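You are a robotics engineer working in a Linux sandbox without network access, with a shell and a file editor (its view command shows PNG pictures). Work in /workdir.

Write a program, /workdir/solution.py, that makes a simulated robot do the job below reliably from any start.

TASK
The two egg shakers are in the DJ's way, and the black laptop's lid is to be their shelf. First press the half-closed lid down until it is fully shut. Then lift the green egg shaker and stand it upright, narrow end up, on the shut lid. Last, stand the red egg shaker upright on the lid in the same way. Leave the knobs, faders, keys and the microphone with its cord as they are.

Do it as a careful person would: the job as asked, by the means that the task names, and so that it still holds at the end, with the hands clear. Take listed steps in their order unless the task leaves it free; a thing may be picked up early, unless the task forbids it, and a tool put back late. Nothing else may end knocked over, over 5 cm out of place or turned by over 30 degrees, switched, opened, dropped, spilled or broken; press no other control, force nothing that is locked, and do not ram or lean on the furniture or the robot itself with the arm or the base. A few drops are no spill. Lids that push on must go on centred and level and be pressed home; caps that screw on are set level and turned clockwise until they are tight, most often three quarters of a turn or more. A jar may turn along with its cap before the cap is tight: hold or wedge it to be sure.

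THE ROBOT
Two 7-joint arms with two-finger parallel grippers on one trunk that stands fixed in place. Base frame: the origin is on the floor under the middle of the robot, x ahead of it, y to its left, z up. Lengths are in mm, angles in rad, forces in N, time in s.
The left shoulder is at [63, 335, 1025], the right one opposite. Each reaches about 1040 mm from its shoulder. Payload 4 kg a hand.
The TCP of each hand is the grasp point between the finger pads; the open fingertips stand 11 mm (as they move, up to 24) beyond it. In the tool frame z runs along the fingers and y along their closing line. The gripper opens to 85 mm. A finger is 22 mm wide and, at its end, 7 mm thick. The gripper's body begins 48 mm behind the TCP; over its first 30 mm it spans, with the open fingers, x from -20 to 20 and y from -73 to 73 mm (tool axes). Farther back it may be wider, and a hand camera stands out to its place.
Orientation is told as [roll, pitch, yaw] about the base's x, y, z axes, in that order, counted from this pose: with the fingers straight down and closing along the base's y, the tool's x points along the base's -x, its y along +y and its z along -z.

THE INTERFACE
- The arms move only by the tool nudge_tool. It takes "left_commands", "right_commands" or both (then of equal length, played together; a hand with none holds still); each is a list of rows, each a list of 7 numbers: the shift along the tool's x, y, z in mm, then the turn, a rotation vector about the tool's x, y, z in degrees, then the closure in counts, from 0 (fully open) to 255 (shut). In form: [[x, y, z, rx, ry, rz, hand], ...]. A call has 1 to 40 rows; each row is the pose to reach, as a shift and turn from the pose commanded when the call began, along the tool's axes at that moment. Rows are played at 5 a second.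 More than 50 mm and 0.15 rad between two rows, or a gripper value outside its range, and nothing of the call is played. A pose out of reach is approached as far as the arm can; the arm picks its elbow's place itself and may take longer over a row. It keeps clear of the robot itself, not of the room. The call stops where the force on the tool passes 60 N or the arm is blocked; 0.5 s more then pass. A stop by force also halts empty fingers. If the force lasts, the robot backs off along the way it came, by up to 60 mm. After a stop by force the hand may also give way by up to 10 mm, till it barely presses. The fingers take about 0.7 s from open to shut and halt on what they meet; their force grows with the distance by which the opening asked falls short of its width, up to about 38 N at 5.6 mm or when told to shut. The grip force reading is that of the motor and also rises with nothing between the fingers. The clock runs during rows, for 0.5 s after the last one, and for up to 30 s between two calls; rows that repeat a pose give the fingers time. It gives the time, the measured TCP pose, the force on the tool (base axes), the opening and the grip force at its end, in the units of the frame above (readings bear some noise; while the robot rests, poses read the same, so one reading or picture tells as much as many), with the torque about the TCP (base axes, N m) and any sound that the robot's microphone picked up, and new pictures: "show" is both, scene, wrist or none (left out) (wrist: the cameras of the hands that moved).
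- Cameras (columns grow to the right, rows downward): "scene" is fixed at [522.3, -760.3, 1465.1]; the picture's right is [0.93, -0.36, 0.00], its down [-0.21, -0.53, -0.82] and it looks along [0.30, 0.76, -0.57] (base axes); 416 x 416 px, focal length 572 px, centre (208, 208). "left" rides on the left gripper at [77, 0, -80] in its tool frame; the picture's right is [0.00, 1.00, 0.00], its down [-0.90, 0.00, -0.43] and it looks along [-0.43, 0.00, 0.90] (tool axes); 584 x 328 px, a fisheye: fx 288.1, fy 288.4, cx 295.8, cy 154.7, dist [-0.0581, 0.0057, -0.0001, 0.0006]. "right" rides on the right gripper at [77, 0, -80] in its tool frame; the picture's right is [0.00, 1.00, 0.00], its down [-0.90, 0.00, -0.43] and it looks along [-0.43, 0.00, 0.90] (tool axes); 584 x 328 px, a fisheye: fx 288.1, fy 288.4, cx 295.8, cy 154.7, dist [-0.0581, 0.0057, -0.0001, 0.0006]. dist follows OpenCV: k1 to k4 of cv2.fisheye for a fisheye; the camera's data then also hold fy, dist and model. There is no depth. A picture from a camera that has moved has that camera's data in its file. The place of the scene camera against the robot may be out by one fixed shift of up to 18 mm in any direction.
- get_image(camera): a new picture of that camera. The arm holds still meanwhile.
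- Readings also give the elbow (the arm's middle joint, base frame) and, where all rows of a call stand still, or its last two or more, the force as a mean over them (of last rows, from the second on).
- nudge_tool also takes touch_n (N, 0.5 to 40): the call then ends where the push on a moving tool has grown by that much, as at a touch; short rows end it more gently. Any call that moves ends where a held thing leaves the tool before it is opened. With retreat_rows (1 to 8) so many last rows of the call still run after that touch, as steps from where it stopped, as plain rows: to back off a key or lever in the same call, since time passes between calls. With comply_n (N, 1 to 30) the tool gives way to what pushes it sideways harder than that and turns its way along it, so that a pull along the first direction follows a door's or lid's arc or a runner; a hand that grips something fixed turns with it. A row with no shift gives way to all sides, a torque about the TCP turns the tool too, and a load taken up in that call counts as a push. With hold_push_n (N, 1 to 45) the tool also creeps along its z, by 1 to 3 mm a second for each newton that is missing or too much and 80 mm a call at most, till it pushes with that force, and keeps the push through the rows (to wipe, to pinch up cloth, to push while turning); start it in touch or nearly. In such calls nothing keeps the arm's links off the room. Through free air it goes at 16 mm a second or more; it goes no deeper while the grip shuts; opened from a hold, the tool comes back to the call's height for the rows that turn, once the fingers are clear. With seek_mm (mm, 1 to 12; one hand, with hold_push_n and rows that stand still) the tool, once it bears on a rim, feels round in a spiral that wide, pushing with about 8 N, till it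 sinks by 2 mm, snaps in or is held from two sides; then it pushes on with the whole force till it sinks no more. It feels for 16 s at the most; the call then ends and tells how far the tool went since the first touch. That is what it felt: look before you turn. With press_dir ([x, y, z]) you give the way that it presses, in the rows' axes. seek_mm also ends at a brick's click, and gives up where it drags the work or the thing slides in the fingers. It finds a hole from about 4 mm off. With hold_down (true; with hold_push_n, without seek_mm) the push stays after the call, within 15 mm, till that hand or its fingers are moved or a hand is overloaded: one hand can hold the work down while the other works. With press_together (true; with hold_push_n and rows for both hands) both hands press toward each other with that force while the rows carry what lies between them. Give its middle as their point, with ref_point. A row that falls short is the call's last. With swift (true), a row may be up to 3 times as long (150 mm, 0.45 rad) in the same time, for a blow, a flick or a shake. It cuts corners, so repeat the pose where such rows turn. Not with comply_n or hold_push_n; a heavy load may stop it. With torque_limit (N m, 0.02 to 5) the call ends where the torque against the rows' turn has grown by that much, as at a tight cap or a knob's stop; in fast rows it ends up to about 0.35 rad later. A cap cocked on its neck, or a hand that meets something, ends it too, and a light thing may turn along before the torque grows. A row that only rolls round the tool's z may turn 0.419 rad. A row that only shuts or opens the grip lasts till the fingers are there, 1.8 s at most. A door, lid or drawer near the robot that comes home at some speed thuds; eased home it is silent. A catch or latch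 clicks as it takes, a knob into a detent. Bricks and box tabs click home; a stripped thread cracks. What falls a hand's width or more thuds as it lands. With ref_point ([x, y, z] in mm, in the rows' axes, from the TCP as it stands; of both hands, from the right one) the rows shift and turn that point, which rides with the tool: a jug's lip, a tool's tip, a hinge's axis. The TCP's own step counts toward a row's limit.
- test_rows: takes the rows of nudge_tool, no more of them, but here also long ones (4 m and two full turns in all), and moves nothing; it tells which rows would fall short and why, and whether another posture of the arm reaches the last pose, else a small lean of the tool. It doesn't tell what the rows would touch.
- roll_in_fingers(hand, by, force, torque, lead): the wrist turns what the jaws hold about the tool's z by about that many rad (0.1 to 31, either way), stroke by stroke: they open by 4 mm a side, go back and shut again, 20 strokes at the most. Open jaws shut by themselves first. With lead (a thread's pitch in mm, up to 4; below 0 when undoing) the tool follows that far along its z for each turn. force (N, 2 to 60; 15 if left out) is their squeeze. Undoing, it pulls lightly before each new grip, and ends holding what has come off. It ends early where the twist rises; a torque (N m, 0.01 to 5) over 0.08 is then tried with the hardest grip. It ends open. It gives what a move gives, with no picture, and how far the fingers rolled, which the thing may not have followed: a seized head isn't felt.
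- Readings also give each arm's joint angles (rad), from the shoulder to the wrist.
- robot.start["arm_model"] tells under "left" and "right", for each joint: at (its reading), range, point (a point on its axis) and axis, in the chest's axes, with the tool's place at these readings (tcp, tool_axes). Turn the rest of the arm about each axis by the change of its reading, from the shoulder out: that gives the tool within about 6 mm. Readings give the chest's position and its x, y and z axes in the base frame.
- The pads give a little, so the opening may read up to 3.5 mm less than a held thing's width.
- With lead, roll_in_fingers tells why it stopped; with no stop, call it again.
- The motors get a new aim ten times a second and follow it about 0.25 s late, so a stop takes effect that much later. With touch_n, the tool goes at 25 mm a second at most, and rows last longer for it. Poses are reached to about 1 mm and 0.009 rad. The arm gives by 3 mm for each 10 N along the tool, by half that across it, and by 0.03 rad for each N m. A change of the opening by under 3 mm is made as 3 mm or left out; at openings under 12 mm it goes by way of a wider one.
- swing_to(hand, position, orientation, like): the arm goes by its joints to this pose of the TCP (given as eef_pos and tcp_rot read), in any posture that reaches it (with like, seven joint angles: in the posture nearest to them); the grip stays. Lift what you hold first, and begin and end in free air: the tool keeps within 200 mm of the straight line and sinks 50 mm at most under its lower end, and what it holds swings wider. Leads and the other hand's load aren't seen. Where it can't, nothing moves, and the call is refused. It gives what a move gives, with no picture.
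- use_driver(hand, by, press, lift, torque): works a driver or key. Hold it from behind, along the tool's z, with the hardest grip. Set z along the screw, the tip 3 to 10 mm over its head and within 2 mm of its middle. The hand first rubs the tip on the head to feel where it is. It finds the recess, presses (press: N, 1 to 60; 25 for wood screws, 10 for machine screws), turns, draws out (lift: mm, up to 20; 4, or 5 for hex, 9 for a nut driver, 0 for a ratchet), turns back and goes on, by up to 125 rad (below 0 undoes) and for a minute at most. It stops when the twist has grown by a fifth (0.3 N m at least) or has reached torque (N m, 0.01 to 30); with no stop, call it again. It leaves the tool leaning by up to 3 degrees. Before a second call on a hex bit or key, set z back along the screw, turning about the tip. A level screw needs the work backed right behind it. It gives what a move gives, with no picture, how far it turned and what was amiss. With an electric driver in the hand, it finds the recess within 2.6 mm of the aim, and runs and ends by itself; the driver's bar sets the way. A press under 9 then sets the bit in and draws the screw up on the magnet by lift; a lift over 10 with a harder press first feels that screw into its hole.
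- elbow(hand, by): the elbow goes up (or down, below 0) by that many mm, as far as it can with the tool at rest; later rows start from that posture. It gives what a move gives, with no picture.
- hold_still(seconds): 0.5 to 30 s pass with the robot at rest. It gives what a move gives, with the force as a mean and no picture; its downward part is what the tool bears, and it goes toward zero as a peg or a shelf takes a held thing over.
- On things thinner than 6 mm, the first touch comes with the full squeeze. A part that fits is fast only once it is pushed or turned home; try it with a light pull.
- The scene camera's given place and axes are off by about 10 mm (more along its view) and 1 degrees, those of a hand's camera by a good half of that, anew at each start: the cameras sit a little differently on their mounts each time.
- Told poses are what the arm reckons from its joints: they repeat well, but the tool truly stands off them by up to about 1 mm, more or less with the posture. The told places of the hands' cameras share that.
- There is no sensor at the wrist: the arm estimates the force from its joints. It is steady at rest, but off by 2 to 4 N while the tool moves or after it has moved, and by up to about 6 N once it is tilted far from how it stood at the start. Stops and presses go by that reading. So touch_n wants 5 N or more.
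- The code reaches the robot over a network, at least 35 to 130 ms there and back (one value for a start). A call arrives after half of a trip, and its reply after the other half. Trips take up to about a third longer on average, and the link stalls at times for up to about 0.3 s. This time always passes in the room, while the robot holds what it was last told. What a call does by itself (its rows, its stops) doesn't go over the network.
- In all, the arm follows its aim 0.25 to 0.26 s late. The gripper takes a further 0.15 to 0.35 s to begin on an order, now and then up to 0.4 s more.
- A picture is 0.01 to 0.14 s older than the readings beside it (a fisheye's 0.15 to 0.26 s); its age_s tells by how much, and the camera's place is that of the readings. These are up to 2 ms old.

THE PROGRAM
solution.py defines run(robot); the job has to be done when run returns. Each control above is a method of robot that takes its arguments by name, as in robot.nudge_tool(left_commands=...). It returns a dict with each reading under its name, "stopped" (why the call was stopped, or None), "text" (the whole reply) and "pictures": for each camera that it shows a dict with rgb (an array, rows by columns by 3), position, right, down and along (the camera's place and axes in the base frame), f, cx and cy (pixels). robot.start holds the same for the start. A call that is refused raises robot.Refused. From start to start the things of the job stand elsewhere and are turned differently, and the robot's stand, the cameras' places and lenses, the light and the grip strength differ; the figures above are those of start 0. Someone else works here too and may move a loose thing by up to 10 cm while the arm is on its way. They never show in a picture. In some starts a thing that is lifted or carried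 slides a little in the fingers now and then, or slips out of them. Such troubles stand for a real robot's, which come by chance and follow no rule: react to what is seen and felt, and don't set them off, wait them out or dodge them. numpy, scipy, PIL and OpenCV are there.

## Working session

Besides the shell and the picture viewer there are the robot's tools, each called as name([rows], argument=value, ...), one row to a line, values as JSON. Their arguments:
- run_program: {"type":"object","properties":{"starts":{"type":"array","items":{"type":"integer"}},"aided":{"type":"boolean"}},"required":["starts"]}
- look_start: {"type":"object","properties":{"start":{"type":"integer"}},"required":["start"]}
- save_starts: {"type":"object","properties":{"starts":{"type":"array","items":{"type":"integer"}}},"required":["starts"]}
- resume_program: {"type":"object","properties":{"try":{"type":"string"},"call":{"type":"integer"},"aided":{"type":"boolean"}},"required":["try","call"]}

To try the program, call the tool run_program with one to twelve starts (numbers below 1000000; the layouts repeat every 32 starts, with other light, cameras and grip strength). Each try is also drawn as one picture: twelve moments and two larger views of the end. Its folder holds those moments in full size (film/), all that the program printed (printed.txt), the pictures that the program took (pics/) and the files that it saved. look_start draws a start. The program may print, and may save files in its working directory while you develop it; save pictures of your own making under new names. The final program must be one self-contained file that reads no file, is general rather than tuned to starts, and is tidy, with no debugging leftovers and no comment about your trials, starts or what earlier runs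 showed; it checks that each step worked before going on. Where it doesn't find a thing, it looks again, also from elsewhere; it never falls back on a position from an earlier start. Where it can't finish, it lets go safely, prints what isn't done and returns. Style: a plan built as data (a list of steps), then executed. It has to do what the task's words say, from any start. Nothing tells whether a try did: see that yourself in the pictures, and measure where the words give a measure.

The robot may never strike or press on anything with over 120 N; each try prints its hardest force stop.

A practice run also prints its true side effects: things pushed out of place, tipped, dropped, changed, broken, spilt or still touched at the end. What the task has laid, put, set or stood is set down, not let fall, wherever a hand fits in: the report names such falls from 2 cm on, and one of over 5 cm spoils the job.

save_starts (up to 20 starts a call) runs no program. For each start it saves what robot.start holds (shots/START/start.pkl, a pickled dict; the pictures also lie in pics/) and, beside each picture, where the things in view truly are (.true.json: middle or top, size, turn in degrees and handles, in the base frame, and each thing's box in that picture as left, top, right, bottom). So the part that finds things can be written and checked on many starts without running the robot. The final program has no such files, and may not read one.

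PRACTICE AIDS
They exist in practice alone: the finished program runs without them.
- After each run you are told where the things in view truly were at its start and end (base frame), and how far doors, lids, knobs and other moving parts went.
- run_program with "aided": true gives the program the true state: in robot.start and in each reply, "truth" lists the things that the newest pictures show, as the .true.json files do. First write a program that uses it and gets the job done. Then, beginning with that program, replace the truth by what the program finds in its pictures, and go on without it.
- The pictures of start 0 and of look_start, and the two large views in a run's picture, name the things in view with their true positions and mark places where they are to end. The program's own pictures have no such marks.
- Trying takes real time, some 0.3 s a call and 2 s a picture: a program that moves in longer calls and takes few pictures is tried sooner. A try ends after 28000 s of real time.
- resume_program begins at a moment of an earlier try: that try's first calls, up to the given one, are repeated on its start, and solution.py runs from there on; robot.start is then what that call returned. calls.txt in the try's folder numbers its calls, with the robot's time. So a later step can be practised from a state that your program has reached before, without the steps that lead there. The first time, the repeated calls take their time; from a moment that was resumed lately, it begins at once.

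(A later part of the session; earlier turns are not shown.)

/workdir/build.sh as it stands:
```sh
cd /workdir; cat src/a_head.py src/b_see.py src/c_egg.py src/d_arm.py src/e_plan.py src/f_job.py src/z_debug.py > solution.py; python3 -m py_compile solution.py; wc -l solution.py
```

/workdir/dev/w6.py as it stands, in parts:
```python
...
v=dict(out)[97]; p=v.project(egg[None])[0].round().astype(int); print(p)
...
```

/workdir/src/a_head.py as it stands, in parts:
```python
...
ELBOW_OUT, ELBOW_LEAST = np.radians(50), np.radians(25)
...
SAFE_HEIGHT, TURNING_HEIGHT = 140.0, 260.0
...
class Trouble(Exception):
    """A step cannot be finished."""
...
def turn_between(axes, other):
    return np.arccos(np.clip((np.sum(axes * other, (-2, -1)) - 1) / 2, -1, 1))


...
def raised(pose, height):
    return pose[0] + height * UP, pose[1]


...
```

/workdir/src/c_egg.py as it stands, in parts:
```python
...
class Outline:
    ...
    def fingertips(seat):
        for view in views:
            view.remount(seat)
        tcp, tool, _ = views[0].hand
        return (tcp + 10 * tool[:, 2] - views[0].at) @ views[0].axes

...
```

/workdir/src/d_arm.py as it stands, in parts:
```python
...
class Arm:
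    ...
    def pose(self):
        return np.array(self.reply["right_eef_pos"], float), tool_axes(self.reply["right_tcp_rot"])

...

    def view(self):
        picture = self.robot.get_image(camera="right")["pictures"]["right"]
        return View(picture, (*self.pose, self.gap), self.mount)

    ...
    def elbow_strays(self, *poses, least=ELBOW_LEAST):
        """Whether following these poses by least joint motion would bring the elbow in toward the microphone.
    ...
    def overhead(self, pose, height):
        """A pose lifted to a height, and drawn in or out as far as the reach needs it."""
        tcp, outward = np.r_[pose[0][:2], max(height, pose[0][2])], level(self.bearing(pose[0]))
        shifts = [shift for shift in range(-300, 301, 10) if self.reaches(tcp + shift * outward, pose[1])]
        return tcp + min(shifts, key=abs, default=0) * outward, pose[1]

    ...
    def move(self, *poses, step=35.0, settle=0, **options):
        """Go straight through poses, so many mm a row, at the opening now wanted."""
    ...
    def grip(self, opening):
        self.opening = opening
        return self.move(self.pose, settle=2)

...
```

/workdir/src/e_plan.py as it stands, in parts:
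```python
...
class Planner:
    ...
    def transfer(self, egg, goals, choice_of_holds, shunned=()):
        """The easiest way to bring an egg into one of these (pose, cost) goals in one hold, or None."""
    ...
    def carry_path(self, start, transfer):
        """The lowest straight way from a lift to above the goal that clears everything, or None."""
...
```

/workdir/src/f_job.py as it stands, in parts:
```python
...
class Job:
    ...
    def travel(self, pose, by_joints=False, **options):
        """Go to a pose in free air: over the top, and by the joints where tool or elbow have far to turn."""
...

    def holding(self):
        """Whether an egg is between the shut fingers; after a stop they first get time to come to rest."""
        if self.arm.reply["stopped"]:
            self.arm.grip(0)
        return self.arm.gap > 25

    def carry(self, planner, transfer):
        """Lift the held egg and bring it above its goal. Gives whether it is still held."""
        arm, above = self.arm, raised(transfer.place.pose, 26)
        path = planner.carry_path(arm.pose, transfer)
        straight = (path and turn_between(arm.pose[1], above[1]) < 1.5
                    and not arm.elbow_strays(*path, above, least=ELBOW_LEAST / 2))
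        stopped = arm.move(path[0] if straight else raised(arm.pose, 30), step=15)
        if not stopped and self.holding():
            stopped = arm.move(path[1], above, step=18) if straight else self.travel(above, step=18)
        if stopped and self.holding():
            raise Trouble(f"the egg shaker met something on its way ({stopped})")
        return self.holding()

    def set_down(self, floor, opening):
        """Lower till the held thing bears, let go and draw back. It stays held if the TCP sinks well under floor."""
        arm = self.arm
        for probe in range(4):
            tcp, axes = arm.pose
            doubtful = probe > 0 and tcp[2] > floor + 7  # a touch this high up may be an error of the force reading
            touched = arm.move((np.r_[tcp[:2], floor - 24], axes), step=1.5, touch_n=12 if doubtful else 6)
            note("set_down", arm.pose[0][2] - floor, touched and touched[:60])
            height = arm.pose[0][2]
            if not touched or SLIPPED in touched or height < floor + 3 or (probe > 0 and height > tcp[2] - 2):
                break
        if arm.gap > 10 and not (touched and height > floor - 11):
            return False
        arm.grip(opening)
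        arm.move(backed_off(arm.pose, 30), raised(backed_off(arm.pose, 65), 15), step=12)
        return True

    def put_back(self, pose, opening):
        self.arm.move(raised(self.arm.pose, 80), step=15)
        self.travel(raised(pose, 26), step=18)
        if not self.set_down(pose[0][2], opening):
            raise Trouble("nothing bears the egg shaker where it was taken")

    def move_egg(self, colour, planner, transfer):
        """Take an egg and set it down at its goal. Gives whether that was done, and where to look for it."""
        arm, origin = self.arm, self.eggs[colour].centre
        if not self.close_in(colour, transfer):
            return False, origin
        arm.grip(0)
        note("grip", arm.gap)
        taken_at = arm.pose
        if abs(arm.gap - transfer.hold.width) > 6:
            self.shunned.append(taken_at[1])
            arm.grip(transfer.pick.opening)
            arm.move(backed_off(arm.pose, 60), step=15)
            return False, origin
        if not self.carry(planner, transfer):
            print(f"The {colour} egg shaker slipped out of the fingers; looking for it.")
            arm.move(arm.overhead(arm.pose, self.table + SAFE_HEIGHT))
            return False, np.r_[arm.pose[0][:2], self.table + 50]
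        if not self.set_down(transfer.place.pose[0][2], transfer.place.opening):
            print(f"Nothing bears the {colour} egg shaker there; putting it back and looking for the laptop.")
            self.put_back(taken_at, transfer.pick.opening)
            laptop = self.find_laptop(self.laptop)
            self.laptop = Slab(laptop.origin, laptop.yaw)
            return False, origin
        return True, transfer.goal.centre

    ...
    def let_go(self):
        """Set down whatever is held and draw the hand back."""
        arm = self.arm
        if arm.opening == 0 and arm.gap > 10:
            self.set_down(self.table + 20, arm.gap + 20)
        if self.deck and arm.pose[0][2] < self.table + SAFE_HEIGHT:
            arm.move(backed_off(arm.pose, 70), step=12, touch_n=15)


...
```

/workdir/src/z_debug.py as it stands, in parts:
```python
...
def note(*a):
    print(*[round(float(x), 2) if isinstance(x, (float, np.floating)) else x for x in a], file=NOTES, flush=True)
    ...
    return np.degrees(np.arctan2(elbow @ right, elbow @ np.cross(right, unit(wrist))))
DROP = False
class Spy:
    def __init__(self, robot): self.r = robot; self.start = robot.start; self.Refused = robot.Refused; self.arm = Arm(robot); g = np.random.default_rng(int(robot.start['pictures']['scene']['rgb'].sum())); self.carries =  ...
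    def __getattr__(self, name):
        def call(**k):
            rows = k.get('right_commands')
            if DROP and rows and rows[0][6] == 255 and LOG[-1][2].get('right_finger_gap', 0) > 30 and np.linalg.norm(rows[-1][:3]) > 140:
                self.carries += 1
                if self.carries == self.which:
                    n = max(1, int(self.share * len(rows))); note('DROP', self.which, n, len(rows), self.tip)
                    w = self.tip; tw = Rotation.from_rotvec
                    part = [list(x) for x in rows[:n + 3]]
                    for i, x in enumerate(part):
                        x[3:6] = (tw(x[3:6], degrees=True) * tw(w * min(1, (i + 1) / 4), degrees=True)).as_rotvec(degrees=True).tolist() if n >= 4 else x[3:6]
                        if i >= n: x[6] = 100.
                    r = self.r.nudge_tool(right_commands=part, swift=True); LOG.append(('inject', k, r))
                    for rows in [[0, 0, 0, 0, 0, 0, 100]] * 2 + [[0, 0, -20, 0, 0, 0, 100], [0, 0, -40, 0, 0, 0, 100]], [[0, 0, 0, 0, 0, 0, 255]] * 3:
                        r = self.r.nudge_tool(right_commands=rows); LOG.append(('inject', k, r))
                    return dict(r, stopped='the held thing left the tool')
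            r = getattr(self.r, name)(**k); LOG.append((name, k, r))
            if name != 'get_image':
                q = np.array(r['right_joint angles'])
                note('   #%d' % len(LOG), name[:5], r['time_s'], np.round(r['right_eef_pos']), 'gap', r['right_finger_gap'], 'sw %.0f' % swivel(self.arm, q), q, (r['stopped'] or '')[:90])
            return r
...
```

run_program(starts=[311,422,533,644,755])

```text
start 311: the program ran to its end; ended at 105 s after 66 calls; force stops 0; side effects: none; picture: runs/035_start311/film.png
truly, at the start (base frame, mm): laptop lid middle [948.0, -16.0, 885.0], turned to 30.0 degrees (shut 0.0, open 116.0); egg shaker middle [678.0, -125.0, 879.0], turned 129.0 degrees; laptop middle [938.0, -27.0, 810.0], turned -45.0 degrees; egg shaker middle [859.0, -264.0, 879.0], turned -163.0 degrees; microphone yoke middle [439.0, 48.0, 1234.0], turned to 0.0 degrees (shut -60.0, open 60.0); broadcast microphone middle [407.0, 25.0, 1203.0], turned to -0.0 degrees (shut -40.0, open 30.0); microphone boom arm middle [521.0, 195.0, 1334.0], turned to -0.0 degrees (shut -22.0, open 25.0); controller left play key middle [574.0, -171.0, 837.0], slid to -0.0 (shut 0.0, open 2.0); controller left cue key middle [593.0, -190.0, 837.0], slid to -0.0 (shut 0.0, open 2.0); controller left sync key middle [612.0, -209.0, 837.0], slid to -0.0 (shut 0.0, open 2.0); controller left pad one middle [595.0, -149.0, 837.0], slid to -0.0 (shut 0.0, open 2.0); controller left pad two middle [611.0, -164.0, 837.0], slid to -0.0 (shut 0.0, open 2.0); controller left pad three middle [627.0, -180.0, 837.0], slid to -0.0 (shut 0.0, open 2.0); controller left tempo slider middle [656.0, -213.0, 843.0], slid to 20.0 (shut 0.0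, open 40.0); controller left pad four middle [643.0, -195.0, 837.0], slid to -0.0 (shut 0.0, open 2.0); controller crossfader middle [686.0, -283.0, 843.0], slid to 22.0 (shut 0.0, open 44.0)
truly, at the end (base frame, mm): laptop lid middle [936.0, -28.0, 826.0], turned to -0.0 degrees (shut 0.0, open 116.0); egg shaker middle [844.0, -7.0, 857.0], turned 114.0 degrees; laptop middle [938.0, -27.0, 810.0], turned -45.0 degrees; egg shaker middle [927.0, -93.0, 857.0], turned -142.0 degrees; microphone yoke middle [439.0, 48.0, 1234.0], turned to 0.0 degrees (shut -60.0, open 60.0); broadcast microphone middle [407.0, 25.0, 1203.0], turned to -0.0 degrees (shut -40.0, open 30.0); microphone boom arm middle [521.0, 195.0, 1334.0], turned to -0.0 degrees (shut -22.0, open 25.0); controller left gain knob middle [776.0, -136.0, 846.0], turned to 135.0 degrees (shut 0.0, open 270.0); controller left treble knob middle [759.0, -154.0, 846.0], turned to 135.0 degrees (shut 0.0, open 270.0); controller browse knob middle [802.0, -164.0, 845.0], turned to 0.0 degrees (shut 0.0, open 270.0); controller master knob middle [781.0, -185.0, 846.0], turned to 135.0 degrees (shut 0.0, open 270.0); controller left bass knob middle [741.0, -172.0, 846.0], turned to 135.0 degrees (shut 0.0, open 270.0); controller right gain knob middle [831.0, -189.0, 846.0], turned to 135.0 degrees (shut 0.0, open 270.0); controller left filter knob middle [724.0, -190.0, 846.0], turned to 135.0 degrees (shut 0.0, open 270.0); controller right treble knob middle [813.0, -207.0, 846.0], turned to 135.0 degrees (shut 0.0, open 270.0); left jog wheel middle [684.0, -116.0, 844.0], turned to -0.2 degrees (shut 0.0, open 360.0)
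truly, parts that move: laptop lid turns from 0 (shut) to 116 (open) degrees: 30 at the start, -0 to 30 on the way, -0 at the end; microphone yoke turns from -60 (shut) to 60 (open) degrees: 0 at the start, 0 to 0 on the way, 0 at the end; broadcast microphone turns from -40 (shut) to 30 (open) degrees: -0 at the start, -0 to -0 on the way, -0 at the end; microphone boom arm turns from -22 (shut) to 25 (open) degrees: -0 at the start, -0 to -0 on the way, -0 at the end; controller left play key slides from 0 (shut) to 2 (open) mm: -0 at the start, -0 to -0 on the way, -0 at the end; controller left cue key slides from 0 (shut) to 2 (open) mm: -0 at the start, -0 to -0 on the way, -0 at the end; controller left sync key slides from 0 (shut) to 2 (open) mm: -0 at the start, -0 to -0 on the way, -0 at the end; controller left pad one slides from 0 (shut) to 2 (open) mm: -0 at the start, -0 to -0 on the way, -0 at the end
Done: see that the idle hand is clear.
Done: find the egg shakers and the controller.
Done: press the laptop's lid shut.
Done: stand the green egg shaker on the lid.
Done: stand the red egg shaker on the lid.
Done: check the shelf with the hand clear.

start 422: the program ran to its end; ended at 113 s after 67 calls; force stops 0; side effects: none; picture: runs/035_start422/film.png
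truly, at the start (base frame, mm): laptop lid middle [983.0, -52.0, 885.0], turned to 30.0 degrees (shut 0.0, open 116.0); egg shaker middle [715.0, -134.0, 879.0], turned 40.0 degrees; laptop middle [973.0, -62.0, 810.0], turned -45.0 degrees; egg shaker middle [878.0, -341.0, 879.0], turned -140.0 degrees; broadcast microphone middle [443.0, -11.0, 1203.0], turned to -0.0 degrees (shut -40.0, open 30.0); jog wheel cover middle [522.0, 20.0, 800.0], turned 110.0 degrees; controller left play key middle [609.0, -206.0, 837.0], slid to -0.0 (shut 0.0, open 2.0); controller left cue key middle [628.0, -225.0, 837.0], slid to -0.0 (shut 0.0, open 2.0); controller left pad one middle [631.0, -184.0, 837.0], slid to -0.0 (shut 0.0, open 2.0); controller left sync key middle [648.0, -244.0, 837.0], slid to -0.0 (shut 0.0, open 2.0); controller left pad two middle [647.0, -200.0, 837.0], slid to -0.0 (shut 0.0, open 2.0); mixer channel one fader middle [629.0, 250.0, 880.0], slid to 57.0 (shut 0.0, open 60.0); jog wheel cover middle [526.0, -95.0, 800.0], turned -153.0 degrees; mixer channel two fader middle [647.0, 228.0, 879.0], slid to 54.0 (shut 0.0, open 60.0); controller left pad three middle [662.0, -215.0, 837.0], slid to -0.0 (shut 0.0, open 2.0); mixer channel three fader middle [669.0, 210.0, 880.0], slid to 57.0 (shut 0.0, open 60.0)
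truly, at the end (base frame, mm): laptop lid middle [972.0, -63.0, 826.0], turned to -0.0 degrees (shut 0.0, open 116.0); egg shaker middle [879.0, -43.0, 857.0], turned 37.0 degrees; laptop middle [973.0, -62.0, 810.0], turned -45.0 degrees; egg shaker middle [965.0, -129.0, 857.0], turned -115.0 degrees; broadcast microphone middle [443.0, -11.0, 1203.0], turned to -0.0 degrees (shut -40.0, open 30.0); controller left gain knob middle [812.0, -171.0, 846.0], turned to 135.0 degrees (shut 0.0, open 270.0); controller left treble knob middle [794.0, -189.0, 846.0], turned to 135.0 degrees (shut 0.0, open 270.0); controller browse knob middle [837.0, -199.0, 845.0], turned to 0.0 degrees (shut 0.0, open 270.0); controller left bass knob middle [777.0, -207.0, 846.0], turned to 135.0 degrees (shut 0.0, open 270.0); controller master knob middle [816.0, -221.0, 846.0], turned to 135.0 degrees (shut 0.0, open 270.0); controller right gain knob middle [866.0, -225.0, 846.0], turned to 135.0 degrees (shut 0.0, open 270.0); left jog wheel middle [720.0, -151.0, 844.0], turned to -0.3 degrees (shut 0.0, open 360.0); controller left filter knob middle [759.0, -225.0, 846.0], turned to 135.0 degrees (shut 0.0, open 270.0); controller right treble knob middle [848.0, -242.0, 846.0], turned to 135.0 degrees (shut 0.0, open 270.0); controller load key middle [800.0, -238.0, 837.0], slid to -0.0 (shut 0.0, open 2.0); controller right bass knob middle [831.0, -260.0, 846.0], turned to 135.0 degrees (shut 0.0, open 270.0)
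truly, parts that move: laptop lid turns from 0 (shut) to 116 (open) degrees: 30 at the start, -0 to 30 on the way, -0 at the end; broadcast microphone turns from -40 (shut) to 30 (open) degrees: -0 at the start, -0 to -0 on the way, -0 at the end; controller left play key slides from 0 (shut) to 2 (open) mm: -0 at the start, -0 to -0 on the way, -0 at the end; controller left cue key slides from 0 (shut) to 2 (open) mm: -0 at the start, -0 to -0 on the way, -0 at the end; controller left pad one slides from 0 (shut) to 2 (open) mm: -0 at the start, -0 to -0 on the way, -0 at the end; controller left sync key slides from 0 (shut) to 2 (open) mm: -0 at the start, -0 to -0 on the way, -0 at the end; controller left pad two slides from 0 (shut) to 2 (open) mm: -0 at the start, -0 to -0 on the way, -0 at the end; mixer channel one fader slides from 0 (shut) to 60 (open) mm: 57 at the start, 57 to 57 on the way, 57 at the end
Done: see that the idle hand is clear.
Done: find the egg shakers and the controller.
Done: press the laptop's lid shut.
Done: stand the green egg shaker on the lid.
Done: stand the red egg shaker on the lid.
Done: check the shelf with the hand clear.

start 533: the program ran to its end; ended at 104 s after 66 calls; force stops 0; side effects: none; picture: runs/035_start533/film.png
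truly, at the start (base frame, mm): laptop lid middle [983.0, -52.0, 885.0], turned to 30.0 degrees (shut 0.0, open 116.0); egg shaker middle [720.0, -151.0, 879.0], turned -135.0 degrees; laptop middle [973.0, -62.0, 810.0], turned -45.0 degrees; egg shaker middle [900.0, -319.0, 879.0], turned 91.0 degrees; broadcast microphone middle [443.0, -11.0, 1203.0], turned to -0.0 degrees (shut -40.0, open 30.0); microphone yoke middle [475.0, 12.0, 1234.0], turned to 0.0 degrees (shut -60.0, open 60.0); mixer channel one fader middle [629.0, 250.0, 880.0], slid to 57.0 (shut 0.0, open 60.0); mixer channel two fader middle [647.0, 228.0, 879.0], slid to 54.0 (shut 0.0, open 60.0); mixer channel three fader middle [669.0, 210.0, 880.0], slid to 57.0 (shut 0.0, open 60.0); mixer channel one pan knob middle [657.0, 278.0, 886.0], turned to 135.0 degrees (shut 0.0, open 270.0); mixer channel four fader middle [690.0, 190.0, 880.0], slid to 57.0 (shut 0.0, open 60.0); jog wheel cover middle [522.0, 20.0, 800.0], turned 110.0 degrees; mixer channel two pan knob middle [677.0, 258.0, 886.0], turned to 135.0 degrees (shut 0.0, open 270.0); mixer channel five fader middle [710.0, 170.0, 880.0], slid to 57.0 (shut 0.0, open 60.0); mixer channel three pan knob middle [698.0, 238.0, 886.0], turned to 135.0 degrees (shut 0.0, open 270.0); twist tie middle [613.0, 124.0, 802.0], turned -135.0 degrees
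truly, at the end (base frame, mm): laptop lid middle [972.0, -63.0, 826.0], turned to -0.0 degrees (shut 0.0, open 116.0); egg shaker middle [881.0, -51.0, 857.0], turned -145.0 degrees; laptop middle [973.0, -62.0, 810.0], turned -45.0 degrees; egg shaker middle [969.0, -134.0, 857.0], turned 115.0 degrees; broadcast microphone middle [443.0, -11.0, 1203.0], turned to -0.0 degrees (shut -40.0, open 30.0); microphone yoke middle [475.0, 12.0, 1234.0], turned to 0.0 degrees (shut -60.0, open 60.0); controller left gain knob middle [812.0, -171.0, 846.0], turned to 135.0 degrees (shut 0.0, open 270.0); controller left treble knob middle [794.0, -189.0, 846.0], turned to 135.0 degrees (shut 0.0, open 270.0); controller browse knob middle [837.0, -199.0, 845.0], turned to 0.0 degrees (shut 0.0, open 270.0); controller master knob middle [816.0, -221.0, 846.0], turned to 135.0 degrees (shut 0.0, open 270.0); controller left bass knob middle [777.0, -207.0, 846.0], turned to 135.0 degrees (shut 0.0, open 270.0); controller right gain knob middle [866.0, -225.0, 846.0], turned to 135.0 degrees (shut 0.0, open 270.0); controller left filter knob middle [759.0, -225.0, 846.0], turned to 135.0 degrees (shut 0.0, open 270.0); controller right treble knob middle [848.0, -242.0, 846.0], turned to 135.0 degrees (shut 0.0, open 270.0); left jog wheel middle [720.0, -151.0, 844.0], turned to -0.0 degrees (shut 0.0, open 360.0); controller load key middle [800.0, -238.0, 837.0], slid to -0.0 (shut 0.0, open 2.0)
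truly, parts that move: laptop lid turns from 0 (shut) to 116 (open) degrees: 30 at the start, -0 to 30 on the way, -0 at the end; broadcast microphone turns from -40 (shut) to 30 (open) degrees: -0 at the start, -0 to -0 on the way, -0 at the end; microphone yoke turns from -60 (shut) to 60 (open) degrees: 0 at the start, 0 to 0 on the way, 0 at the end; mixer channel one fader slides from 0 (shut) to 60 (open) mm: 57 at the start, 57 to 57 on the way, 57 at the end; mixer channel two fader slides from 0 (shut) to 60 (open) mm: 54 at the start, 54 to 54 on the way, 54 at the end; mixer channel three fader slides from 0 (shut) to 60 (open) mm: 57 at the start, 57 to 57 on the way, 57 at the end; mixer channel one pan knob turns from 0 (shut) to 270 (open) degrees: 135 at the start, 135 to 135 on the way, 135 at the end; mixer channel four fader slides from 0 (shut) to 60 (open) mm: 57 at the start, 57 to 57 on the way, 57 at the end
Done: see that the idle hand is clear.
Done: find the egg shakers and the controller.
Done: press the laptop's lid shut.
Done: stand the green egg shaker on the lid.
Done: stand the red egg shaker on the lid.
Done: check the shelf with the hand clear.

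start 644: the program ran to its end; ended at 96 s after 59 calls; force stops 0; side effects: none; picture: runs/035_start644/film.png
truly, at the start (base frame, mm): laptop lid middle [948.0, -87.0, 885.0], turned to 30.0 degrees (shut 0.0, open 116.0); egg shaker middle [687.0, -170.0, 879.0], turned -16.0 degrees; laptop middle [938.0, -97.0, 810.0], turned -45.0 degrees; egg shaker middle [855.0, -329.0, 879.0], turned 59.0 degrees; broadcast microphone middle [407.0, -46.0, 1203.0], turned to -0.0 degrees (shut -40.0, open 30.0); microphone yoke middle [439.0, -23.0, 1234.0], turned to 0.0 degrees (shut -60.0, open 60.0); controller left play key middle [574.0, -242.0, 837.0], slid to -0.0 (shut 0.0, open 2.0); controller left cue key middle [593.0, -261.0, 837.0], slid to -0.0 (shut 0.0, open 2.0); controller left pad one middle [595.0, -220.0, 837.0], slid to -0.0 (shut 0.0, open 2.0); jog wheel cover middle [491.0, -130.0, 800.0], turned -153.0 degrees; controller left pad two middle [611.0, -235.0, 837.0], slid to -0.0 (shut 0.0, open 2.0); controller left sync key middle [612.0, -280.0, 837.0], slid to -0.0 (shut 0.0, open 2.0); controller left pad three middle [627.0, -251.0, 837.0], slid to -0.0 (shut 0.0, open 2.0); controller left pad four middle [643.0, -266.0, 837.0], slid to -0.0 (shut 0.0, open 2.0); controller left tempo slider middle [656.0, -283.0, 843.0], slid to 20.0 (shut 0.0, open 40.0); mixer channel one fader middle [594.0, 215.0, 880.0], slid to 57.0 (shut 0.0, open 60.0)
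truly, at the end (base frame, mm): laptop lid middle [936.0, -99.0, 826.0], turned to -0.0 degrees (shut 0.0, open 116.0); egg shaker middle [842.0, -81.0, 857.0], turned -27.0 degrees; laptop middle [938.0, -97.0, 810.0], turned -45.0 degrees; egg shaker middle [855.0, -328.0, 879.0], turned 64.0 degrees; broadcast microphone middle [407.0, -46.0, 1203.0], turned to -0.0 degrees (shut -40.0, open 30.0); microphone yoke middle [439.0, -23.0, 1234.0], turned to 0.0 degrees (shut -60.0, open 60.0); controller right filter knob middle [778.0, -314.0, 846.0], turned to 135.0 degrees (shut 0.0, open 270.0); controller right bass knob middle [796.0, -296.0, 846.0], turned to 135.0 degrees (shut 0.0, open 270.0); controller right treble knob middle [813.0, -278.0, 846.0], turned to 135.0 degrees (shut 0.0, open 270.0); right jog wheel middle [853.0, -352.0, 844.0], turned to -2.0 degrees (shut 0.0, open 360.0); controller right gain knob middle [831.0, -260.0, 846.0], turned to 135.0 degrees (shut 0.0, open 270.0); controller master knob middle [781.0, -256.0, 846.0], turned to 135.0 degrees (shut 0.0, open 270.0); controller load key middle [764.0, -273.0, 837.0], slid to -0.0 (shut 0.0, open 2.0); controller right pad one middle [764.0, -385.0, 837.0], slid to -0.0 (shut 0.0, open 2.0); controller right channel fader middle [722.0, -345.0, 843.0], slid to 0.0 (shut 0.0, open 40.0); controller right pad two middle [780.0, -400.0, 837.0], slid to -0.0 (shut 0.0, open 2.0)
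truly, parts that move: laptop lid turns from 0 (shut) to 116 (open) degrees: 30 at the start, -0 to 30 on the way, -0 at the end; broadcast microphone turns from -40 (shut) to 30 (open) degrees: -0 at the start, -0 to -0 on the way, -0 at the end; microphone yoke turns from -60 (shut) to 60 (open) degrees: 0 at the start, 0 to 0 on the way, 0 at the end; controller left play key slides from 0 (shut) to 2 (open) mm: -0 at the start, -0 to -0 on the way, -0 at the end; controller left cue key slides from 0 (shut) to 2 (open) mm: -0 at the start, -0 to -0 on the way, -0 at the end; controller left pad one slides from 0 (shut) to 2 (open) mm: -0 at the start, -0 to -0 on the way, -0 at the end; controller left pad two slides from 0 (shut) to 2 (open) mm: -0 at the start, -0 to -0 on the way, -0 at the end; controller left sync key slides from 0 (shut) to 2 (open) mm: -0 at the start, -0 to -0 on the way, -0 at the end
Done: see that the idle hand is clear.
Done: find the egg shakers and the controller.
Done: press the laptop's lid shut.
Done: stand the green egg shaker on the lid.
Stopped: the egg shaker met something on its way (stopped in row 3 (right hand): the held thing left the tool; the commanded pose is now the measured one).
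Not done: stand the red egg shaker on the lid; check the shelf with the hand clear.

start 755: the program ran to its end; ended at 103 s after 66 calls; force stops 0; side effects: none; picture: runs/035_start755/film.png
truly, at the start (base frame, mm): laptop lid middle [913.0, -52.0, 885.0], turned to 30.0 degrees (shut 0.0, open 116.0); egg shaker middle [635.0, -171.0, 879.0], turned -61.0 degrees; laptop middle [902.0, -62.0, 810.0], turned -45.0 degrees; egg shaker middle [793.0, -331.0, 879.0], turned -48.0 degrees; broadcast microphone middle [372.0, -11.0, 1203.0], turned to -0.0 degrees (shut -40.0, open 30.0); mixer channel four fader middle [619.0, 190.0, 880.0], slid to 57.0 (shut 0.0, open 60.0); mixer channel three fader middle [599.0, 210.0, 880.0], slid to 57.0 (shut 0.0, open 60.0); mixer channel five fader middle [639.0, 170.0, 880.0], slid to 57.0 (shut 0.0, open 60.0); mixer channel two fader middle [576.0, 228.0, 879.0], slid to 54.0 (shut 0.0, open 60.0); mixer channel six fader middle [659.0, 150.0, 880.0], slid to 57.0 (shut 0.0, open 60.0); mixer monitor fader middle [645.0, 84.0, 873.0], slid to -0.0 (shut 0.0, open 60.0); mixer channel one fader middle [558.0, 250.0, 880.0], slid to 57.0 (shut 0.0, open 60.0); mixer channel four pan knob middle [647.0, 218.0, 886.0], turned to 135.0 degrees (shut 0.0, open 270.0); mixer channel three pan knob middle [627.0, 238.0, 886.0], turned to 135.0 degrees (shut 0.0, open 270.0); mixer channel five pan knob middle [667.0, 198.0, 886.0], turned to 135.0 degrees (shut 0.0, open 270.0); mixer channel two pan knob middle [607.0, 258.0, 886.0], turned to 135.0 degrees (shut 0.0, open 270.0)
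truly, at the end (base frame, mm): laptop lid middle [901.0, -63.0, 826.0], turned to -0.0 degrees (shut 0.0, open 116.0); egg shaker middle [808.0, -45.0, 857.0], turned -72.0 degrees; laptop middle [902.0, -62.0, 810.0], turned -45.0 degrees; egg shaker middle [893.0, -128.0, 857.0], turned -26.0 degrees; controller left gain knob middle [741.0, -171.0, 846.0], turned to 135.0 degrees (shut 0.0, open 270.0); broadcast microphone middle [372.0, -11.0, 1203.0], turned to -0.0 degrees (shut -40.0, open 30.0); controller left treble knob middle [724.0, -189.0, 846.0], turned to 135.0 degrees (shut 0.0, open 270.0); controller browse knob middle [767.0, -199.0, 845.0], turned to 0.0 degrees (shut 0.0, open 270.0); controller left bass knob middle [706.0, -207.0, 846.0], turned to 135.0 degrees (shut 0.0, open 270.0); controller master knob middle [746.0, -221.0, 846.0], turned to 135.0 degrees (shut 0.0, open 270.0); controller right gain knob middle [795.0, -225.0, 846.0], turned to 135.0 degrees (shut 0.0, open 270.0); controller left filter knob middle [688.0, -225.0, 846.0], turned to 135.0 degrees (shut 0.0, open 270.0); left jog wheel middle [649.0, -151.0, 844.0], turned to -0.6 degrees (shut 0.0, open 360.0); controller right treble knob middle [778.0, -242.0, 846.0], turned to 135.0 degrees (shut 0.0, open 270.0); controller load key middle [729.0, -238.0, 837.0], slid to -0.0 (shut 0.0, open 2.0); controller right bass knob middle [760.0, -260.0, 846.0], turned to 135.0 degrees (shut 0.0, open 270.0)
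truly, parts that move: laptop lid turns from 0 (shut) to 116 (open) degrees: 30 at the start, -0 to 30 on the way, -0 at the end; broadcast microphone turns from -40 (shut) to 30 (open) degrees: -0 at the start, -0 to -0 on the way, -0 at the end; mixer channel four fader slides from 0 (shut) to 60 (open) mm: 57 at the start, 57 to 57 on the way, 57 at the end; mixer channel three fader slides from 0 (shut) to 60 (open) mm: 57 at the start, 57 to 57 on the way, 57 at the end; mixer channel five fader slides from 0 (shut) to 60 (open) mm: 57 at the start, 57 to 57 on the way, 57 at the end; mixer channel two fader slides from 0 (shut) to 60 (open) mm: 54 at the start, 54 to 54 on the way, 54 at the end; mixer channel six fader slides from 0 (shut) to 60 (open) mm: 57 at the start, 57 to 57 on the way, 57 at the end; mixer monitor fader slides from 0 (shut) to 60 (open) mm: -0 at the start, -0 to -0 on the way, -0 at the end
Done: see that the idle hand is clear.
Done: find the egg shakers and the controller.
Done: press the laptop's lid shut.
Done: stand the green egg shaker on the lid.
Done: stand the red egg shaker on the lid.
Done: check the shelf with the hand clear.
```

```bash
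cd /workdir && tail -12 runs/035_start644/calls.txt | cut -c1-330; ls runs/035_start644 runs/035_start644/film
```

```text
48 78.5 s get_image
49 79.5 s nudge_tool
50 79.6 s get_image
51 82.6 s nudge_tool
52 82.7 s get_image
53 84.9 s nudge_tool
54 86.2 s nudge_tool
55 87.4 s nudge_tool
56 89.2 s nudge_tool
57 91.7 s nudge_tool
58 93.5 s nudge_tool
59 95.8 s nudge_tool
runs/035_start644:
calls.txt
film
film.png
pics
printed.txt
solution.py

runs/035_start644/film:
00_0s.png
01_11s.png
02_24s.png
03_33s.png
04_40s.png
05_52s.png
06_59s.png
07_69s.png
08_76s.png
09_83s.png
10_96s.png
11_96s.png
```

```bash
cd /workdir && cat > solution.py <<'E'
def run(robot):
    def show(r): print(r['time_s'], r['right_eef_pos'], 'gap', r['right_finger_gap'], 'grip', r['right_grasp_force'], r['right_contact_force'], r.get('stopped'))
    show(robot.start)
    robot.get_image(camera='right')
    for _ in range(3):
        show(robot.nudge_tool(right_commands=[[0,0,0,0,0,0,255]]*3))
        robot.get_image(camera='right')
E
```

```text
(no output)
```

resume_program(try="035_start644", call=54)

```text
start 644: the program ran to its end; ended at 90 s after 7 calls; force stops 0; side effects: shaker is still touched; picture: runs/036_start644/film.png
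truly, at the start (base frame, mm): laptop lid middle [948.0, -87.0, 885.0], turned to 30.0 degrees (shut 0.0, open 116.0); egg shaker middle [687.0, -170.0, 879.0], turned -16.0 degrees; laptop middle [938.0, -97.0, 810.0], turned -45.0 degrees; egg shaker middle [855.0, -329.0, 879.0], turned 59.0 degrees; broadcast microphone middle [407.0, -46.0, 1203.0], turned to -0.0 degrees (shut -40.0, open 30.0); microphone yoke middle [439.0, -23.0, 1234.0], turned to 0.0 degrees (shut -60.0, open 60.0); controller left play key middle [574.0, -242.0, 837.0], slid to -0.0 (shut 0.0, open 2.0); controller left cue key middle [593.0, -261.0, 837.0], slid to -0.0 (shut 0.0, open 2.0); controller left pad one middle [595.0, -220.0, 837.0], slid to -0.0 (shut 0.0, open 2.0); jog wheel cover middle [491.0, -130.0, 800.0], turned -153.0 degrees; controller left pad two middle [611.0, -235.0, 837.0], slid to -0.0 (shut 0.0, open 2.0); controller left sync key middle [612.0, -280.0, 837.0], slid to -0.0 (shut 0.0, open 2.0); controller left pad three middle [627.0, -251.0, 837.0], slid to -0.0 (shut 0.0, open 2.0); controller left pad four middle [643.0, -266.0, 837.0], slid to -0.0 (shut 0.0, open 2.0); controller left tempo slider middle [656.0, -283.0, 843.0], slid to 20.0 (shut 0.0, open 40.0); mixer channel one fader middle [594.0, 215.0, 880.0], slid to 57.0 (shut 0.0, open 60.0)
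truly, at the end (base frame, mm): laptop lid middle [936.0, -99.0, 826.0], turned to -0.0 degrees (shut 0.0, open 116.0); egg shaker middle [842.0, -81.0, 857.0], turned -27.0 degrees; laptop middle [938.0, -97.0, 810.0], turned -45.0 degrees; egg shaker middle [856.0, -329.0, 879.0], turned 64.0 degrees; right jog wheel middle [853.0, -352.0, 844.0], turned to -0.4 degrees (shut 0.0, open 360.0); controller right treble knob middle [813.0, -278.0, 846.0], turned to 135.0 degrees (shut 0.0, open 270.0); controller right bass knob middle [796.0, -296.0, 846.0], turned to 135.0 degrees (shut 0.0, open 270.0); controller right gain knob middle [831.0, -260.0, 846.0], turned to 135.0 degrees (shut 0.0, open 270.0); controller right filter knob middle [778.0, -314.0, 846.0], turned to 135.0 degrees (shut 0.0, open 270.0); controller master knob middle [781.0, -256.0, 846.0], turned to 135.0 degrees (shut 0.0, open 270.0); controller browse knob middle [802.0, -235.0, 845.0], turned to 0.0 degrees (shut 0.0, open 270.0); controller right pad two middle [780.0, -400.0, 837.0], slid to -0.0 (shut 0.0, open 2.0); controller load key middle [764.0, -273.0, 837.0], slid to -0.0 (shut 0.0, open 2.0); controller right pad one middle [764.0, -385.0, 837.0], slid to -0.0 (shut 0.0, open 2.0); controller right pad three middle [795.0, -416.0, 837.0], slid to -0.0 (shut 0.0, open 2.0); broadcast microphone middle [407.0, -46.0, 1203.0], turned to -0.0 degrees (shut -40.0, open 30.0)
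truly, parts that move: laptop lid turns from 0 (shut) to 116 (open) degrees: 30 at the start, -0 to 30 on the way, -0 at the end; broadcast microphone turns from -40 (shut) to 30 (open) degrees: -0 at the start, -0 to -0 on the way, -0 at the end; microphone yoke turns from -60 (shut) to 60 (open) degrees: 0 at the start, 0 to 0 on the way, 0 at the end; controller left play key slides from 0 (shut) to 2 (open) mm: -0 at the start, -0 to -0 on the way, -0 at the end; controller left cue key slides from 0 (shut) to 2 (open) mm: -0 at the start, -0 to -0 on the way, -0 at the end; controller left pad one slides from 0 (shut) to 2 (open) mm: -0 at the start, -0 to -0 on the way, -0 at the end; controller left pad two slides from 0 (shut) to 2 (open) mm: -0 at the start, -0 to -0 on the way, -0 at the end; controller left sync key slides from 0 (shut) to 2 (open) mm: -0 at the start, -0 to -0 on the way, -0 at the end
86.2 [850.1, -328.8, 916.3] gap 27.9 grip 5.8 [-0.2, 0.1, 1.1] stopped in row 3 (right hand): the held thing left the tool; the commanded pose is now the measured one
87.5 [850.0, -328.7, 916.1] gap 27.9 grip 38.1 [-0.3, 0.2, 0.9] None
88.7 [850.0, -328.7, 916.1] gap 27.9 grip 38.0 [-0.4, 0.2, 0.9] None
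90.0 [850.0, -328.7, 916.1] gap 27.9 grip 37.6 [-0.3, 0.1, 1.0] None
```

```bash
cd /workdir && cp final_v2.py solution.py; ls -d runs/036*; ls runs/036*/pics | tail -12
```

```text
runs/036_start644
068_right.json
068_right.png
070_right.json
070_right.png
073_right.json
073_right.png
075_right.json
075_right.png
```

```bash
cd /workdir && python3 - <<'E'
import cv2,numpy as np,glob
a=sorted(glob.glob('runs/035_start644/pics/*_right.png'))[-1]; b=sorted(glob.glob('runs/036_start644/pics/*_right.png'))[-1]
cv2.imwrite('/tmp/v.png',np.hstack([cv2.imread(a),cv2.imread(b)])); print(a,b)
E
```

```text
runs/035_start644/pics/064_right.png runs/036_start644/pics/075_right.png
```

View /tmp/v.png

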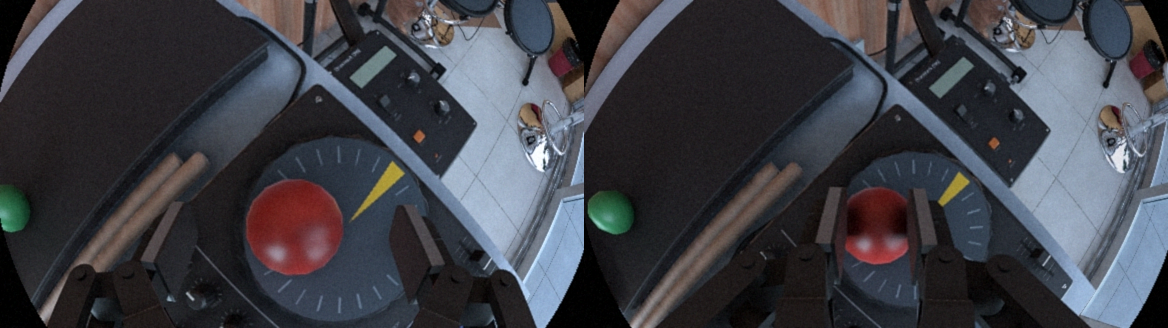

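```bash
cd /workdir && python3 - <<'E'
p='src/f_job.py'; s=open(p).read()
a=s.index('    def holding(self):'); b=s.index('    def set_down(self')
s=s[:a]+'''    def holding(self):
        """Whether an egg is still between the shut fingers once they have come to rest."""
        self.arm.grip(0)
        return self.arm.gap > 6

    def carry(self, planner, transfer):
        """Lift the held egg and bring it above its goal. Gives whether it got there."""
        arm, above, firm = self.arm, raised(transfer.place.pose, 26), self.arm.gap - 6
        path = planner.carry_path(arm.pose, transfer)
        straight = (path and turn_between(arm.pose[1], above[1]) < 1.5
                    and not arm.elbow_strays(*path, above, least=ELBOW_LEAST / 2))
        if arm.move(path[0] if straight else raised(arm.pose, 30), step=15) or arm.gap < firm:
            return False
        if straight:
            arm.move(path[1], above, step=18)
        else:
            self.travel(above, step=18)
        if not arm.is_over(above) and self.holding():
            self.bring_over(transfer.place.pose)
        return arm.is_over(above) and (arm.gap > firm or self.holding())

    def bring_over(self, pose):
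        """Carry an egg to above a pose, high enough even if it has slid down to the fingertips."""
        self.arm.move(raised(self.arm.pose, 70), step=15)
        self.travel(raised(pose, 60), step=18)

'''+s[b:]
s=s.replace('''        self.arm.move(raised(self.arm.pose, 80), step=15)
        self.travel(raised(pose, 26), step=18)
        if not self.set_down(pose[0][2], opening):
            raise Trouble("nothing bears the egg shaker where it was taken")
''','''        if not self.arm.is_over(pose):
            self.bring_over(pose)
        if self.holding() and not (self.arm.is_over(pose) and self.set_down(pose[0][2], opening)):
            raise Trouble("the egg shaker cannot be put back where it was taken")
''')
s=s.replace('''            print(f"The {colour} egg shaker slipped out of the fingers; looking for it.")
            arm.move(arm.overhead(arm.pose, self.table + SAFE_HEIGHT))
''','''            print(f"The {colour} egg shaker slipped in the fingers; it will be taken anew.")
            if self.holding():
                self.put_back(taken_at, transfer.pick.opening)
            arm.move(arm.overhead(arm.pose, self.table + SAFE_HEIGHT))
''')
s=s.replace("if arm.gap > 10 and not (touched","if arm.gap > 6 and not (touched").replace("if arm.opening == 0 and arm.gap > 10:","if arm.opening == 0 and arm.gap > 6:")
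open(p,'w').write(s)
p='src/d_arm.py'; s=open(p).read()
s=s.replace('''    def view(self):''','''    def is_over(self, pose):
        return np.linalg.norm((self.pose[0] - pose[0])[:2]) < 20 and turn_between(self.pose[1], pose[1]) < 0.1

    def view(self):''')
open(p,'w').write(s)
p='src/z_debug.py'; s=open(p).read()
s=s.replace("DROP = False\n","DROP = False\nTIP = False\n")
s=s.replace('''            r = getattr(self.r, name)(**k); LOG''','''            if TIP and rows and rows[0][6] == 255 and LOG[-1][2].get('right_finger_gap', 0) > 35 and not k.get('touch_n'):
                far = np.linalg.norm(rows[-1][:3]); self.seen = self.__dict__.get('seen', [])
                kind = 'lift' if 25 < far < 35 else 'mid' if far > 140 else None
                if kind: self.seen.append(kind)
                if kind == 'lift' and self.seen.count(kind) == 1:
                    note('TIP lift')
                    for part in [[0] * 6 + [100]] * 3 + [list(x[:6]) + [100] for x in rows], [[0] * 6 + [255]] * 3:
                        r = self.r.nudge_tool(right_commands=part); LOG.append(('inject', k, r))
                    note('   gap', r['right_finger_gap']); return dict(r, stopped='the held thing left the tool')
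                if kind == 'mid' and self.seen.count(kind) == self.which:
                    note('TIP mid'); r = self.r.nudge_tool(right_commands=rows[:len(rows) // 2]); LOG.append(('inject', k, r))
                    return dict(r, stopped='the held thing left the tool')
            r = getattr(self.r, name)(**k); LOG''')
open(p,'w').write(s)
E
sed -n '/def put_back/,/def on_shelf/p' src/f_job.py; sh build.sh; sed -i 's/^TIP = False/TIP = True/' solution.py
```

```text
    def put_back(self, pose, opening):
        if not self.arm.is_over(pose):
            self.bring_over(pose)
        if self.holding() and not (self.arm.is_over(pose) and self.set_down(pose[0][2], opening)):
            raise Trouble("the egg shaker cannot be put back where it was taken")

    def move_egg(self, colour, planner, transfer):
        """Take an egg and set it down at its goal. Gives whether that was done, and where to look for it."""
        arm, origin = self.arm, self.eggs[colour].centre
        if not self.close_in(colour, transfer):
            return False, origin
        arm.grip(0)
        note("grip", arm.gap)
        taken_at = arm.pose
        if abs(arm.gap - transfer.hold.width) > 6:
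            self.shunned.append(taken_at[1])
            arm.grip(transfer.pick.opening)
            arm.move(backed_off(arm.pose, 60), step=15)
            return False, origin
        if not self.carry(planner, transfer):
            print(f"The {colour} egg shaker slipped in the fingers; it will be taken anew.")
            if self.holding():
                self.put_back(taken_at, transfer.pick.opening)
            arm.move(arm.overhead(arm.pose, self.table + SAFE_HEIGHT))
            return False, np.r_[arm.pose[0][:2], self.table + 50]
        if not self.set_down(transfer.place.pose[0][2], transfer.place.opening):
            print(f"Nothing bears the {colour} egg shaker there; putting it back and looking for the laptop.")
            self.put_back(taken_at, transfer.pick.opening)
            laptop = self.find_laptop(self.laptop)
            self.laptop = Slab(laptop.origin, laptop.yaw)
            return False, origin
        return True, transfer.goal.centre

    def on_shelf(self, egg):
1175 solution.py
```

run_program(starts=[644,242])

```text
start 644: the program ran to its end; ended at 190 s after 126 calls; force stops 0; side effects: none; picture: runs/037_start644/film.png
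truly, at the start (base frame, mm): laptop lid middle [948.0, -87.0, 885.0], turned to 30.0 degrees (shut 0.0, open 116.0); egg shaker middle [687.0, -170.0, 879.0], turned -16.0 degrees; laptop middle [938.0, -97.0, 810.0], turned -45.0 degrees; egg shaker middle [855.0, -329.0, 879.0], turned 59.0 degrees; broadcast microphone middle [407.0, -46.0, 1203.0], turned to -0.0 degrees (shut -40.0, open 30.0); microphone yoke middle [439.0, -23.0, 1234.0], turned to 0.0 degrees (shut -60.0, open 60.0); controller left play key middle [574.0, -242.0, 837.0], slid to -0.0 (shut 0.0, open 2.0); controller left cue key middle [593.0, -261.0, 837.0], slid to -0.0 (shut 0.0, open 2.0); controller left pad one middle [595.0, -220.0, 837.0], slid to -0.0 (shut 0.0, open 2.0); jog wheel cover middle [491.0, -130.0, 800.0], turned -153.0 degrees; controller left pad two middle [611.0, -235.0, 837.0], slid to -0.0 (shut 0.0, open 2.0); controller left sync key middle [612.0, -280.0, 837.0], slid to -0.0 (shut 0.0, open 2.0); controller left pad three middle [627.0, -251.0, 837.0], slid to -0.0 (shut 0.0, open 2.0); controller left pad four middle [643.0, -266.0, 837.0], slid to -0.0 (shut 0.0, open 2.0); controller left tempo slider middle [656.0, -283.0, 843.0], slid to 20.0 (shut 0.0, open 40.0); mixer channel one fader middle [594.0, 215.0, 880.0], slid to 57.0 (shut 0.0, open 60.0)
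truly, at the end (base frame, mm): laptop lid middle [936.0, -99.0, 826.0], turned to -0.0 degrees (shut 0.0, open 116.0); egg shaker middle [841.0, -79.0, 857.0], turned -26.0 degrees; laptop middle [938.0, -97.0, 810.0], turned -45.0 degrees; egg shaker middle [928.0, -164.0, 857.0], turned 92.0 degrees; broadcast microphone middle [407.0, -46.0, 1203.0], turned to -0.0 degrees (shut -40.0, open 30.0); microphone yoke middle [439.0, -23.0, 1234.0], turned to 0.0 degrees (shut -60.0, open 60.0); controller left gain knob middle [776.0, -207.0, 846.0], turned to 135.0 degrees (shut 0.0, open 270.0); controller left treble knob middle [759.0, -225.0, 846.0], turned to 135.0 degrees (shut 0.0, open 270.0); controller browse knob middle [802.0, -235.0, 845.0], turned to 0.0 degrees (shut 0.0, open 270.0); controller left bass knob middle [741.0, -242.0, 846.0], turned to 135.0 degrees (shut 0.0, open 270.0); controller master knob middle [781.0, -256.0, 846.0], turned to 135.0 degrees (shut 0.0, open 270.0); left jog wheel middle [684.0, -186.0, 844.0], turned to 0.2 degrees (shut 0.0, open 360.0); controller right gain knob middle [831.0, -260.0, 846.0], turned to 135.0 degrees (shut 0.0, open 270.0); controller left filter knob middle [724.0, -260.0, 846.0], turned to 135.0 degrees (shut 0.0, open 270.0); controller right treble knob middle [813.0, -278.0, 846.0], turned to 135.0 degrees (shut 0.0, open 270.0); controller load key middle [764.0, -273.0, 837.0], slid to -0.0 (shut 0.0, open 2.0)
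truly, parts that move: laptop lid turns from 0 (shut) to 116 (open) degrees: 30 at the start, -0 to 30 on the way, -0 at the end; broadcast microphone turns from -40 (shut) to 30 (open) degrees: -0 at the start, -0 to -0 on the way, -0 at the end; microphone yoke turns from -60 (shut) to 60 (open) degrees: 0 at the start, 0 to 0 on the way, 0 at the end; controller left play key slides from 0 (shut) to 2 (open) mm: -0 at the start, -0 to -0 on the way, -0 at the end; controller left cue key slides from 0 (shut) to 2 (open) mm: -0 at the start, -0 to -0 on the way, -0 at the end; controller left pad one slides from 0 (shut) to 2 (open) mm: -0 at the start, -0 to -0 on the way, -0 at the end; controller left pad two slides from 0 (shut) to 2 (open) mm: -0 at the start, -0 to -0 on the way, -0 at the end; controller left sync key slides from 0 (shut) to 2 (open) mm: -0 at the start, -0 to -0 on the way, -0 at the end
Done: see that the idle hand is clear.
Done: find the egg shakers and the controller.
Done: press the laptop's lid shut.
The green egg shaker slipped in the fingers; it will be taken anew.
Done: stand the green egg shaker on the lid.
The red egg shaker slipped in the fingers; it will be taken anew.
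Done: stand the red egg shaker on the lid.
Done: check the shelf with the hand clear.

start 242: the program ran to its end; ended at 154 s after 95 calls; force stops 0; side effects: none; picture: runs/037_start242/film.png
truly, at the start (base frame, mm): laptop lid middle [1013.0, -59.0, 883.0], turned to 28.8 degrees (shut 0.0, open 116.0); egg shaker middle [643.0, -206.0, 879.0], turned 15.0 degrees; laptop middle [1002.0, -67.0, 810.0], turned -52.0 degrees; egg shaker middle [796.0, -373.0, 879.0], turned -124.0 degrees; microphone yoke middle [404.0, -58.0, 1234.0], turned to 0.0 degrees (shut -60.0, open 60.0); broadcast microphone middle [372.0, -81.0, 1203.0], turned to -0.0 degrees (shut -40.0, open 30.0); controller left play key middle [538.0, -277.0, 837.0], slid to -0.0 (shut 0.0, open 2.0); controller left pad one middle [560.0, -255.0, 837.0], slid to -0.0 (shut 0.0, open 2.0); controller left cue key middle [558.0, -296.0, 837.0], slid to -0.0 (shut 0.0, open 2.0); jog wheel cover middle [455.0, -166.0, 800.0], turned -153.0 degrees; controller left pad two middle [576.0, -270.0, 837.0], slid to -0.0 (shut 0.0, open 2.0); controller left sync key middle [577.0, -315.0, 837.0], slid to -0.0 (shut 0.0, open 2.0); controller left pad three middle [592.0, -286.0, 837.0], slid to -0.0 (shut 0.0, open 2.0); mixer channel one fader middle [558.0, 180.0, 880.0], slid to 57.0 (shut 0.0, open 60.0); mixer channel two fader middle [576.0, 157.0, 879.0], slid to 54.0 (shut 0.0, open 60.0); controller left pad four middle [607.0, -301.0, 837.0], slid to -0.0 (shut 0.0, open 2.0)
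truly, at the end (base frame, mm): laptop lid middle [1001.0, -68.0, 826.0], turned to -0.0 degrees (shut 0.0, open 116.0); egg shaker middle [914.0, -41.0, 857.0], turned 11.0 degrees; laptop middle [1002.0, -67.0, 810.0], turned -52.0 degrees; egg shaker middle [989.0, -133.0, 857.0], turned -98.0 degrees; microphone yoke middle [404.0, -58.0, 1234.0], turned to 0.0 degrees (shut -60.0, open 60.0); broadcast microphone middle [372.0, -81.0, 1203.0], turned to -0.0 degrees (shut -40.0, open 30.0); controller left gain knob middle [741.0, -242.0, 846.0], turned to 135.0 degrees (shut 0.0, open 270.0); controller browse knob middle [767.0, -270.0, 845.0], turned to 0.0 degrees (shut 0.0, open 270.0); controller cord middle [800.0, -204.0, 807.0]; mixer main fader middle [692.0, -34.0, 873.0], slid to -0.0 (shut 0.0, open 60.0); controller right gain knob middle [795.0, -295.0, 846.0], turned to 135.0 degrees (shut 0.0, open 270.0); controller left treble knob middle [724.0, -260.0, 846.0], turned to 135.0 degrees (shut 0.0, open 270.0); drumstick middle [722.0, -136.0, 807.0], turned 134.0 degrees; drumstick middle [723.0, -157.0, 807.0], turned 134.0 degrees; controller master knob middle [746.0, -292.0, 846.0], turned to 135.0 degrees (shut 0.0, open 270.0); controller right treble knob middle [778.0, -313.0, 846.0], turned to 135.0 degrees (shut 0.0, open 270.0)
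truly, parts that move: laptop lid turns from 0 (shut) to 116 (open) degrees: 28.8 at the start, -0 to 28.8 on the way, -0 at the end; microphone yoke turns from -60 (shut) to 60 (open) degrees: 0 at the start, 0 to 0 on the way, 0 at the end; broadcast microphone turns from -40 (shut) to 30 (open) degrees: -0 at the start, -0 to -0 on the way, -0 at the end; controller left play key slides from 0 (shut) to 2 (open) mm: -0 at the start, -0 to -0 on the way, -0 at the end; controller left pad one slides from 0 (shut) to 2 (open) mm: -0 at the start, -0 to -0 on the way, -0 at the end; controller left cue key slides from 0 (shut) to 2 (open) mm: -0 at the start, -0 to -0 on the way, -0 at the end; controller left pad two slides from 0 (shut) to 2 (open) mm: -0 at the start, -0 to -0 on the way, -0 at the end; controller left sync key slides from 0 (shut) to 2 (open) mm: -0 at the start, -0 to -0 on the way, -0 at the end
Done: see that the idle hand is clear.
Done: find the egg shakers and the controller.
Done: press the laptop's lid shut.
The green egg shaker slipped in the fingers; it will be taken anew.
Done: stand the green egg shaker on the lid.
Done: stand the red egg shaker on the lid.
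Done: check the shelf with the hand clear.
```

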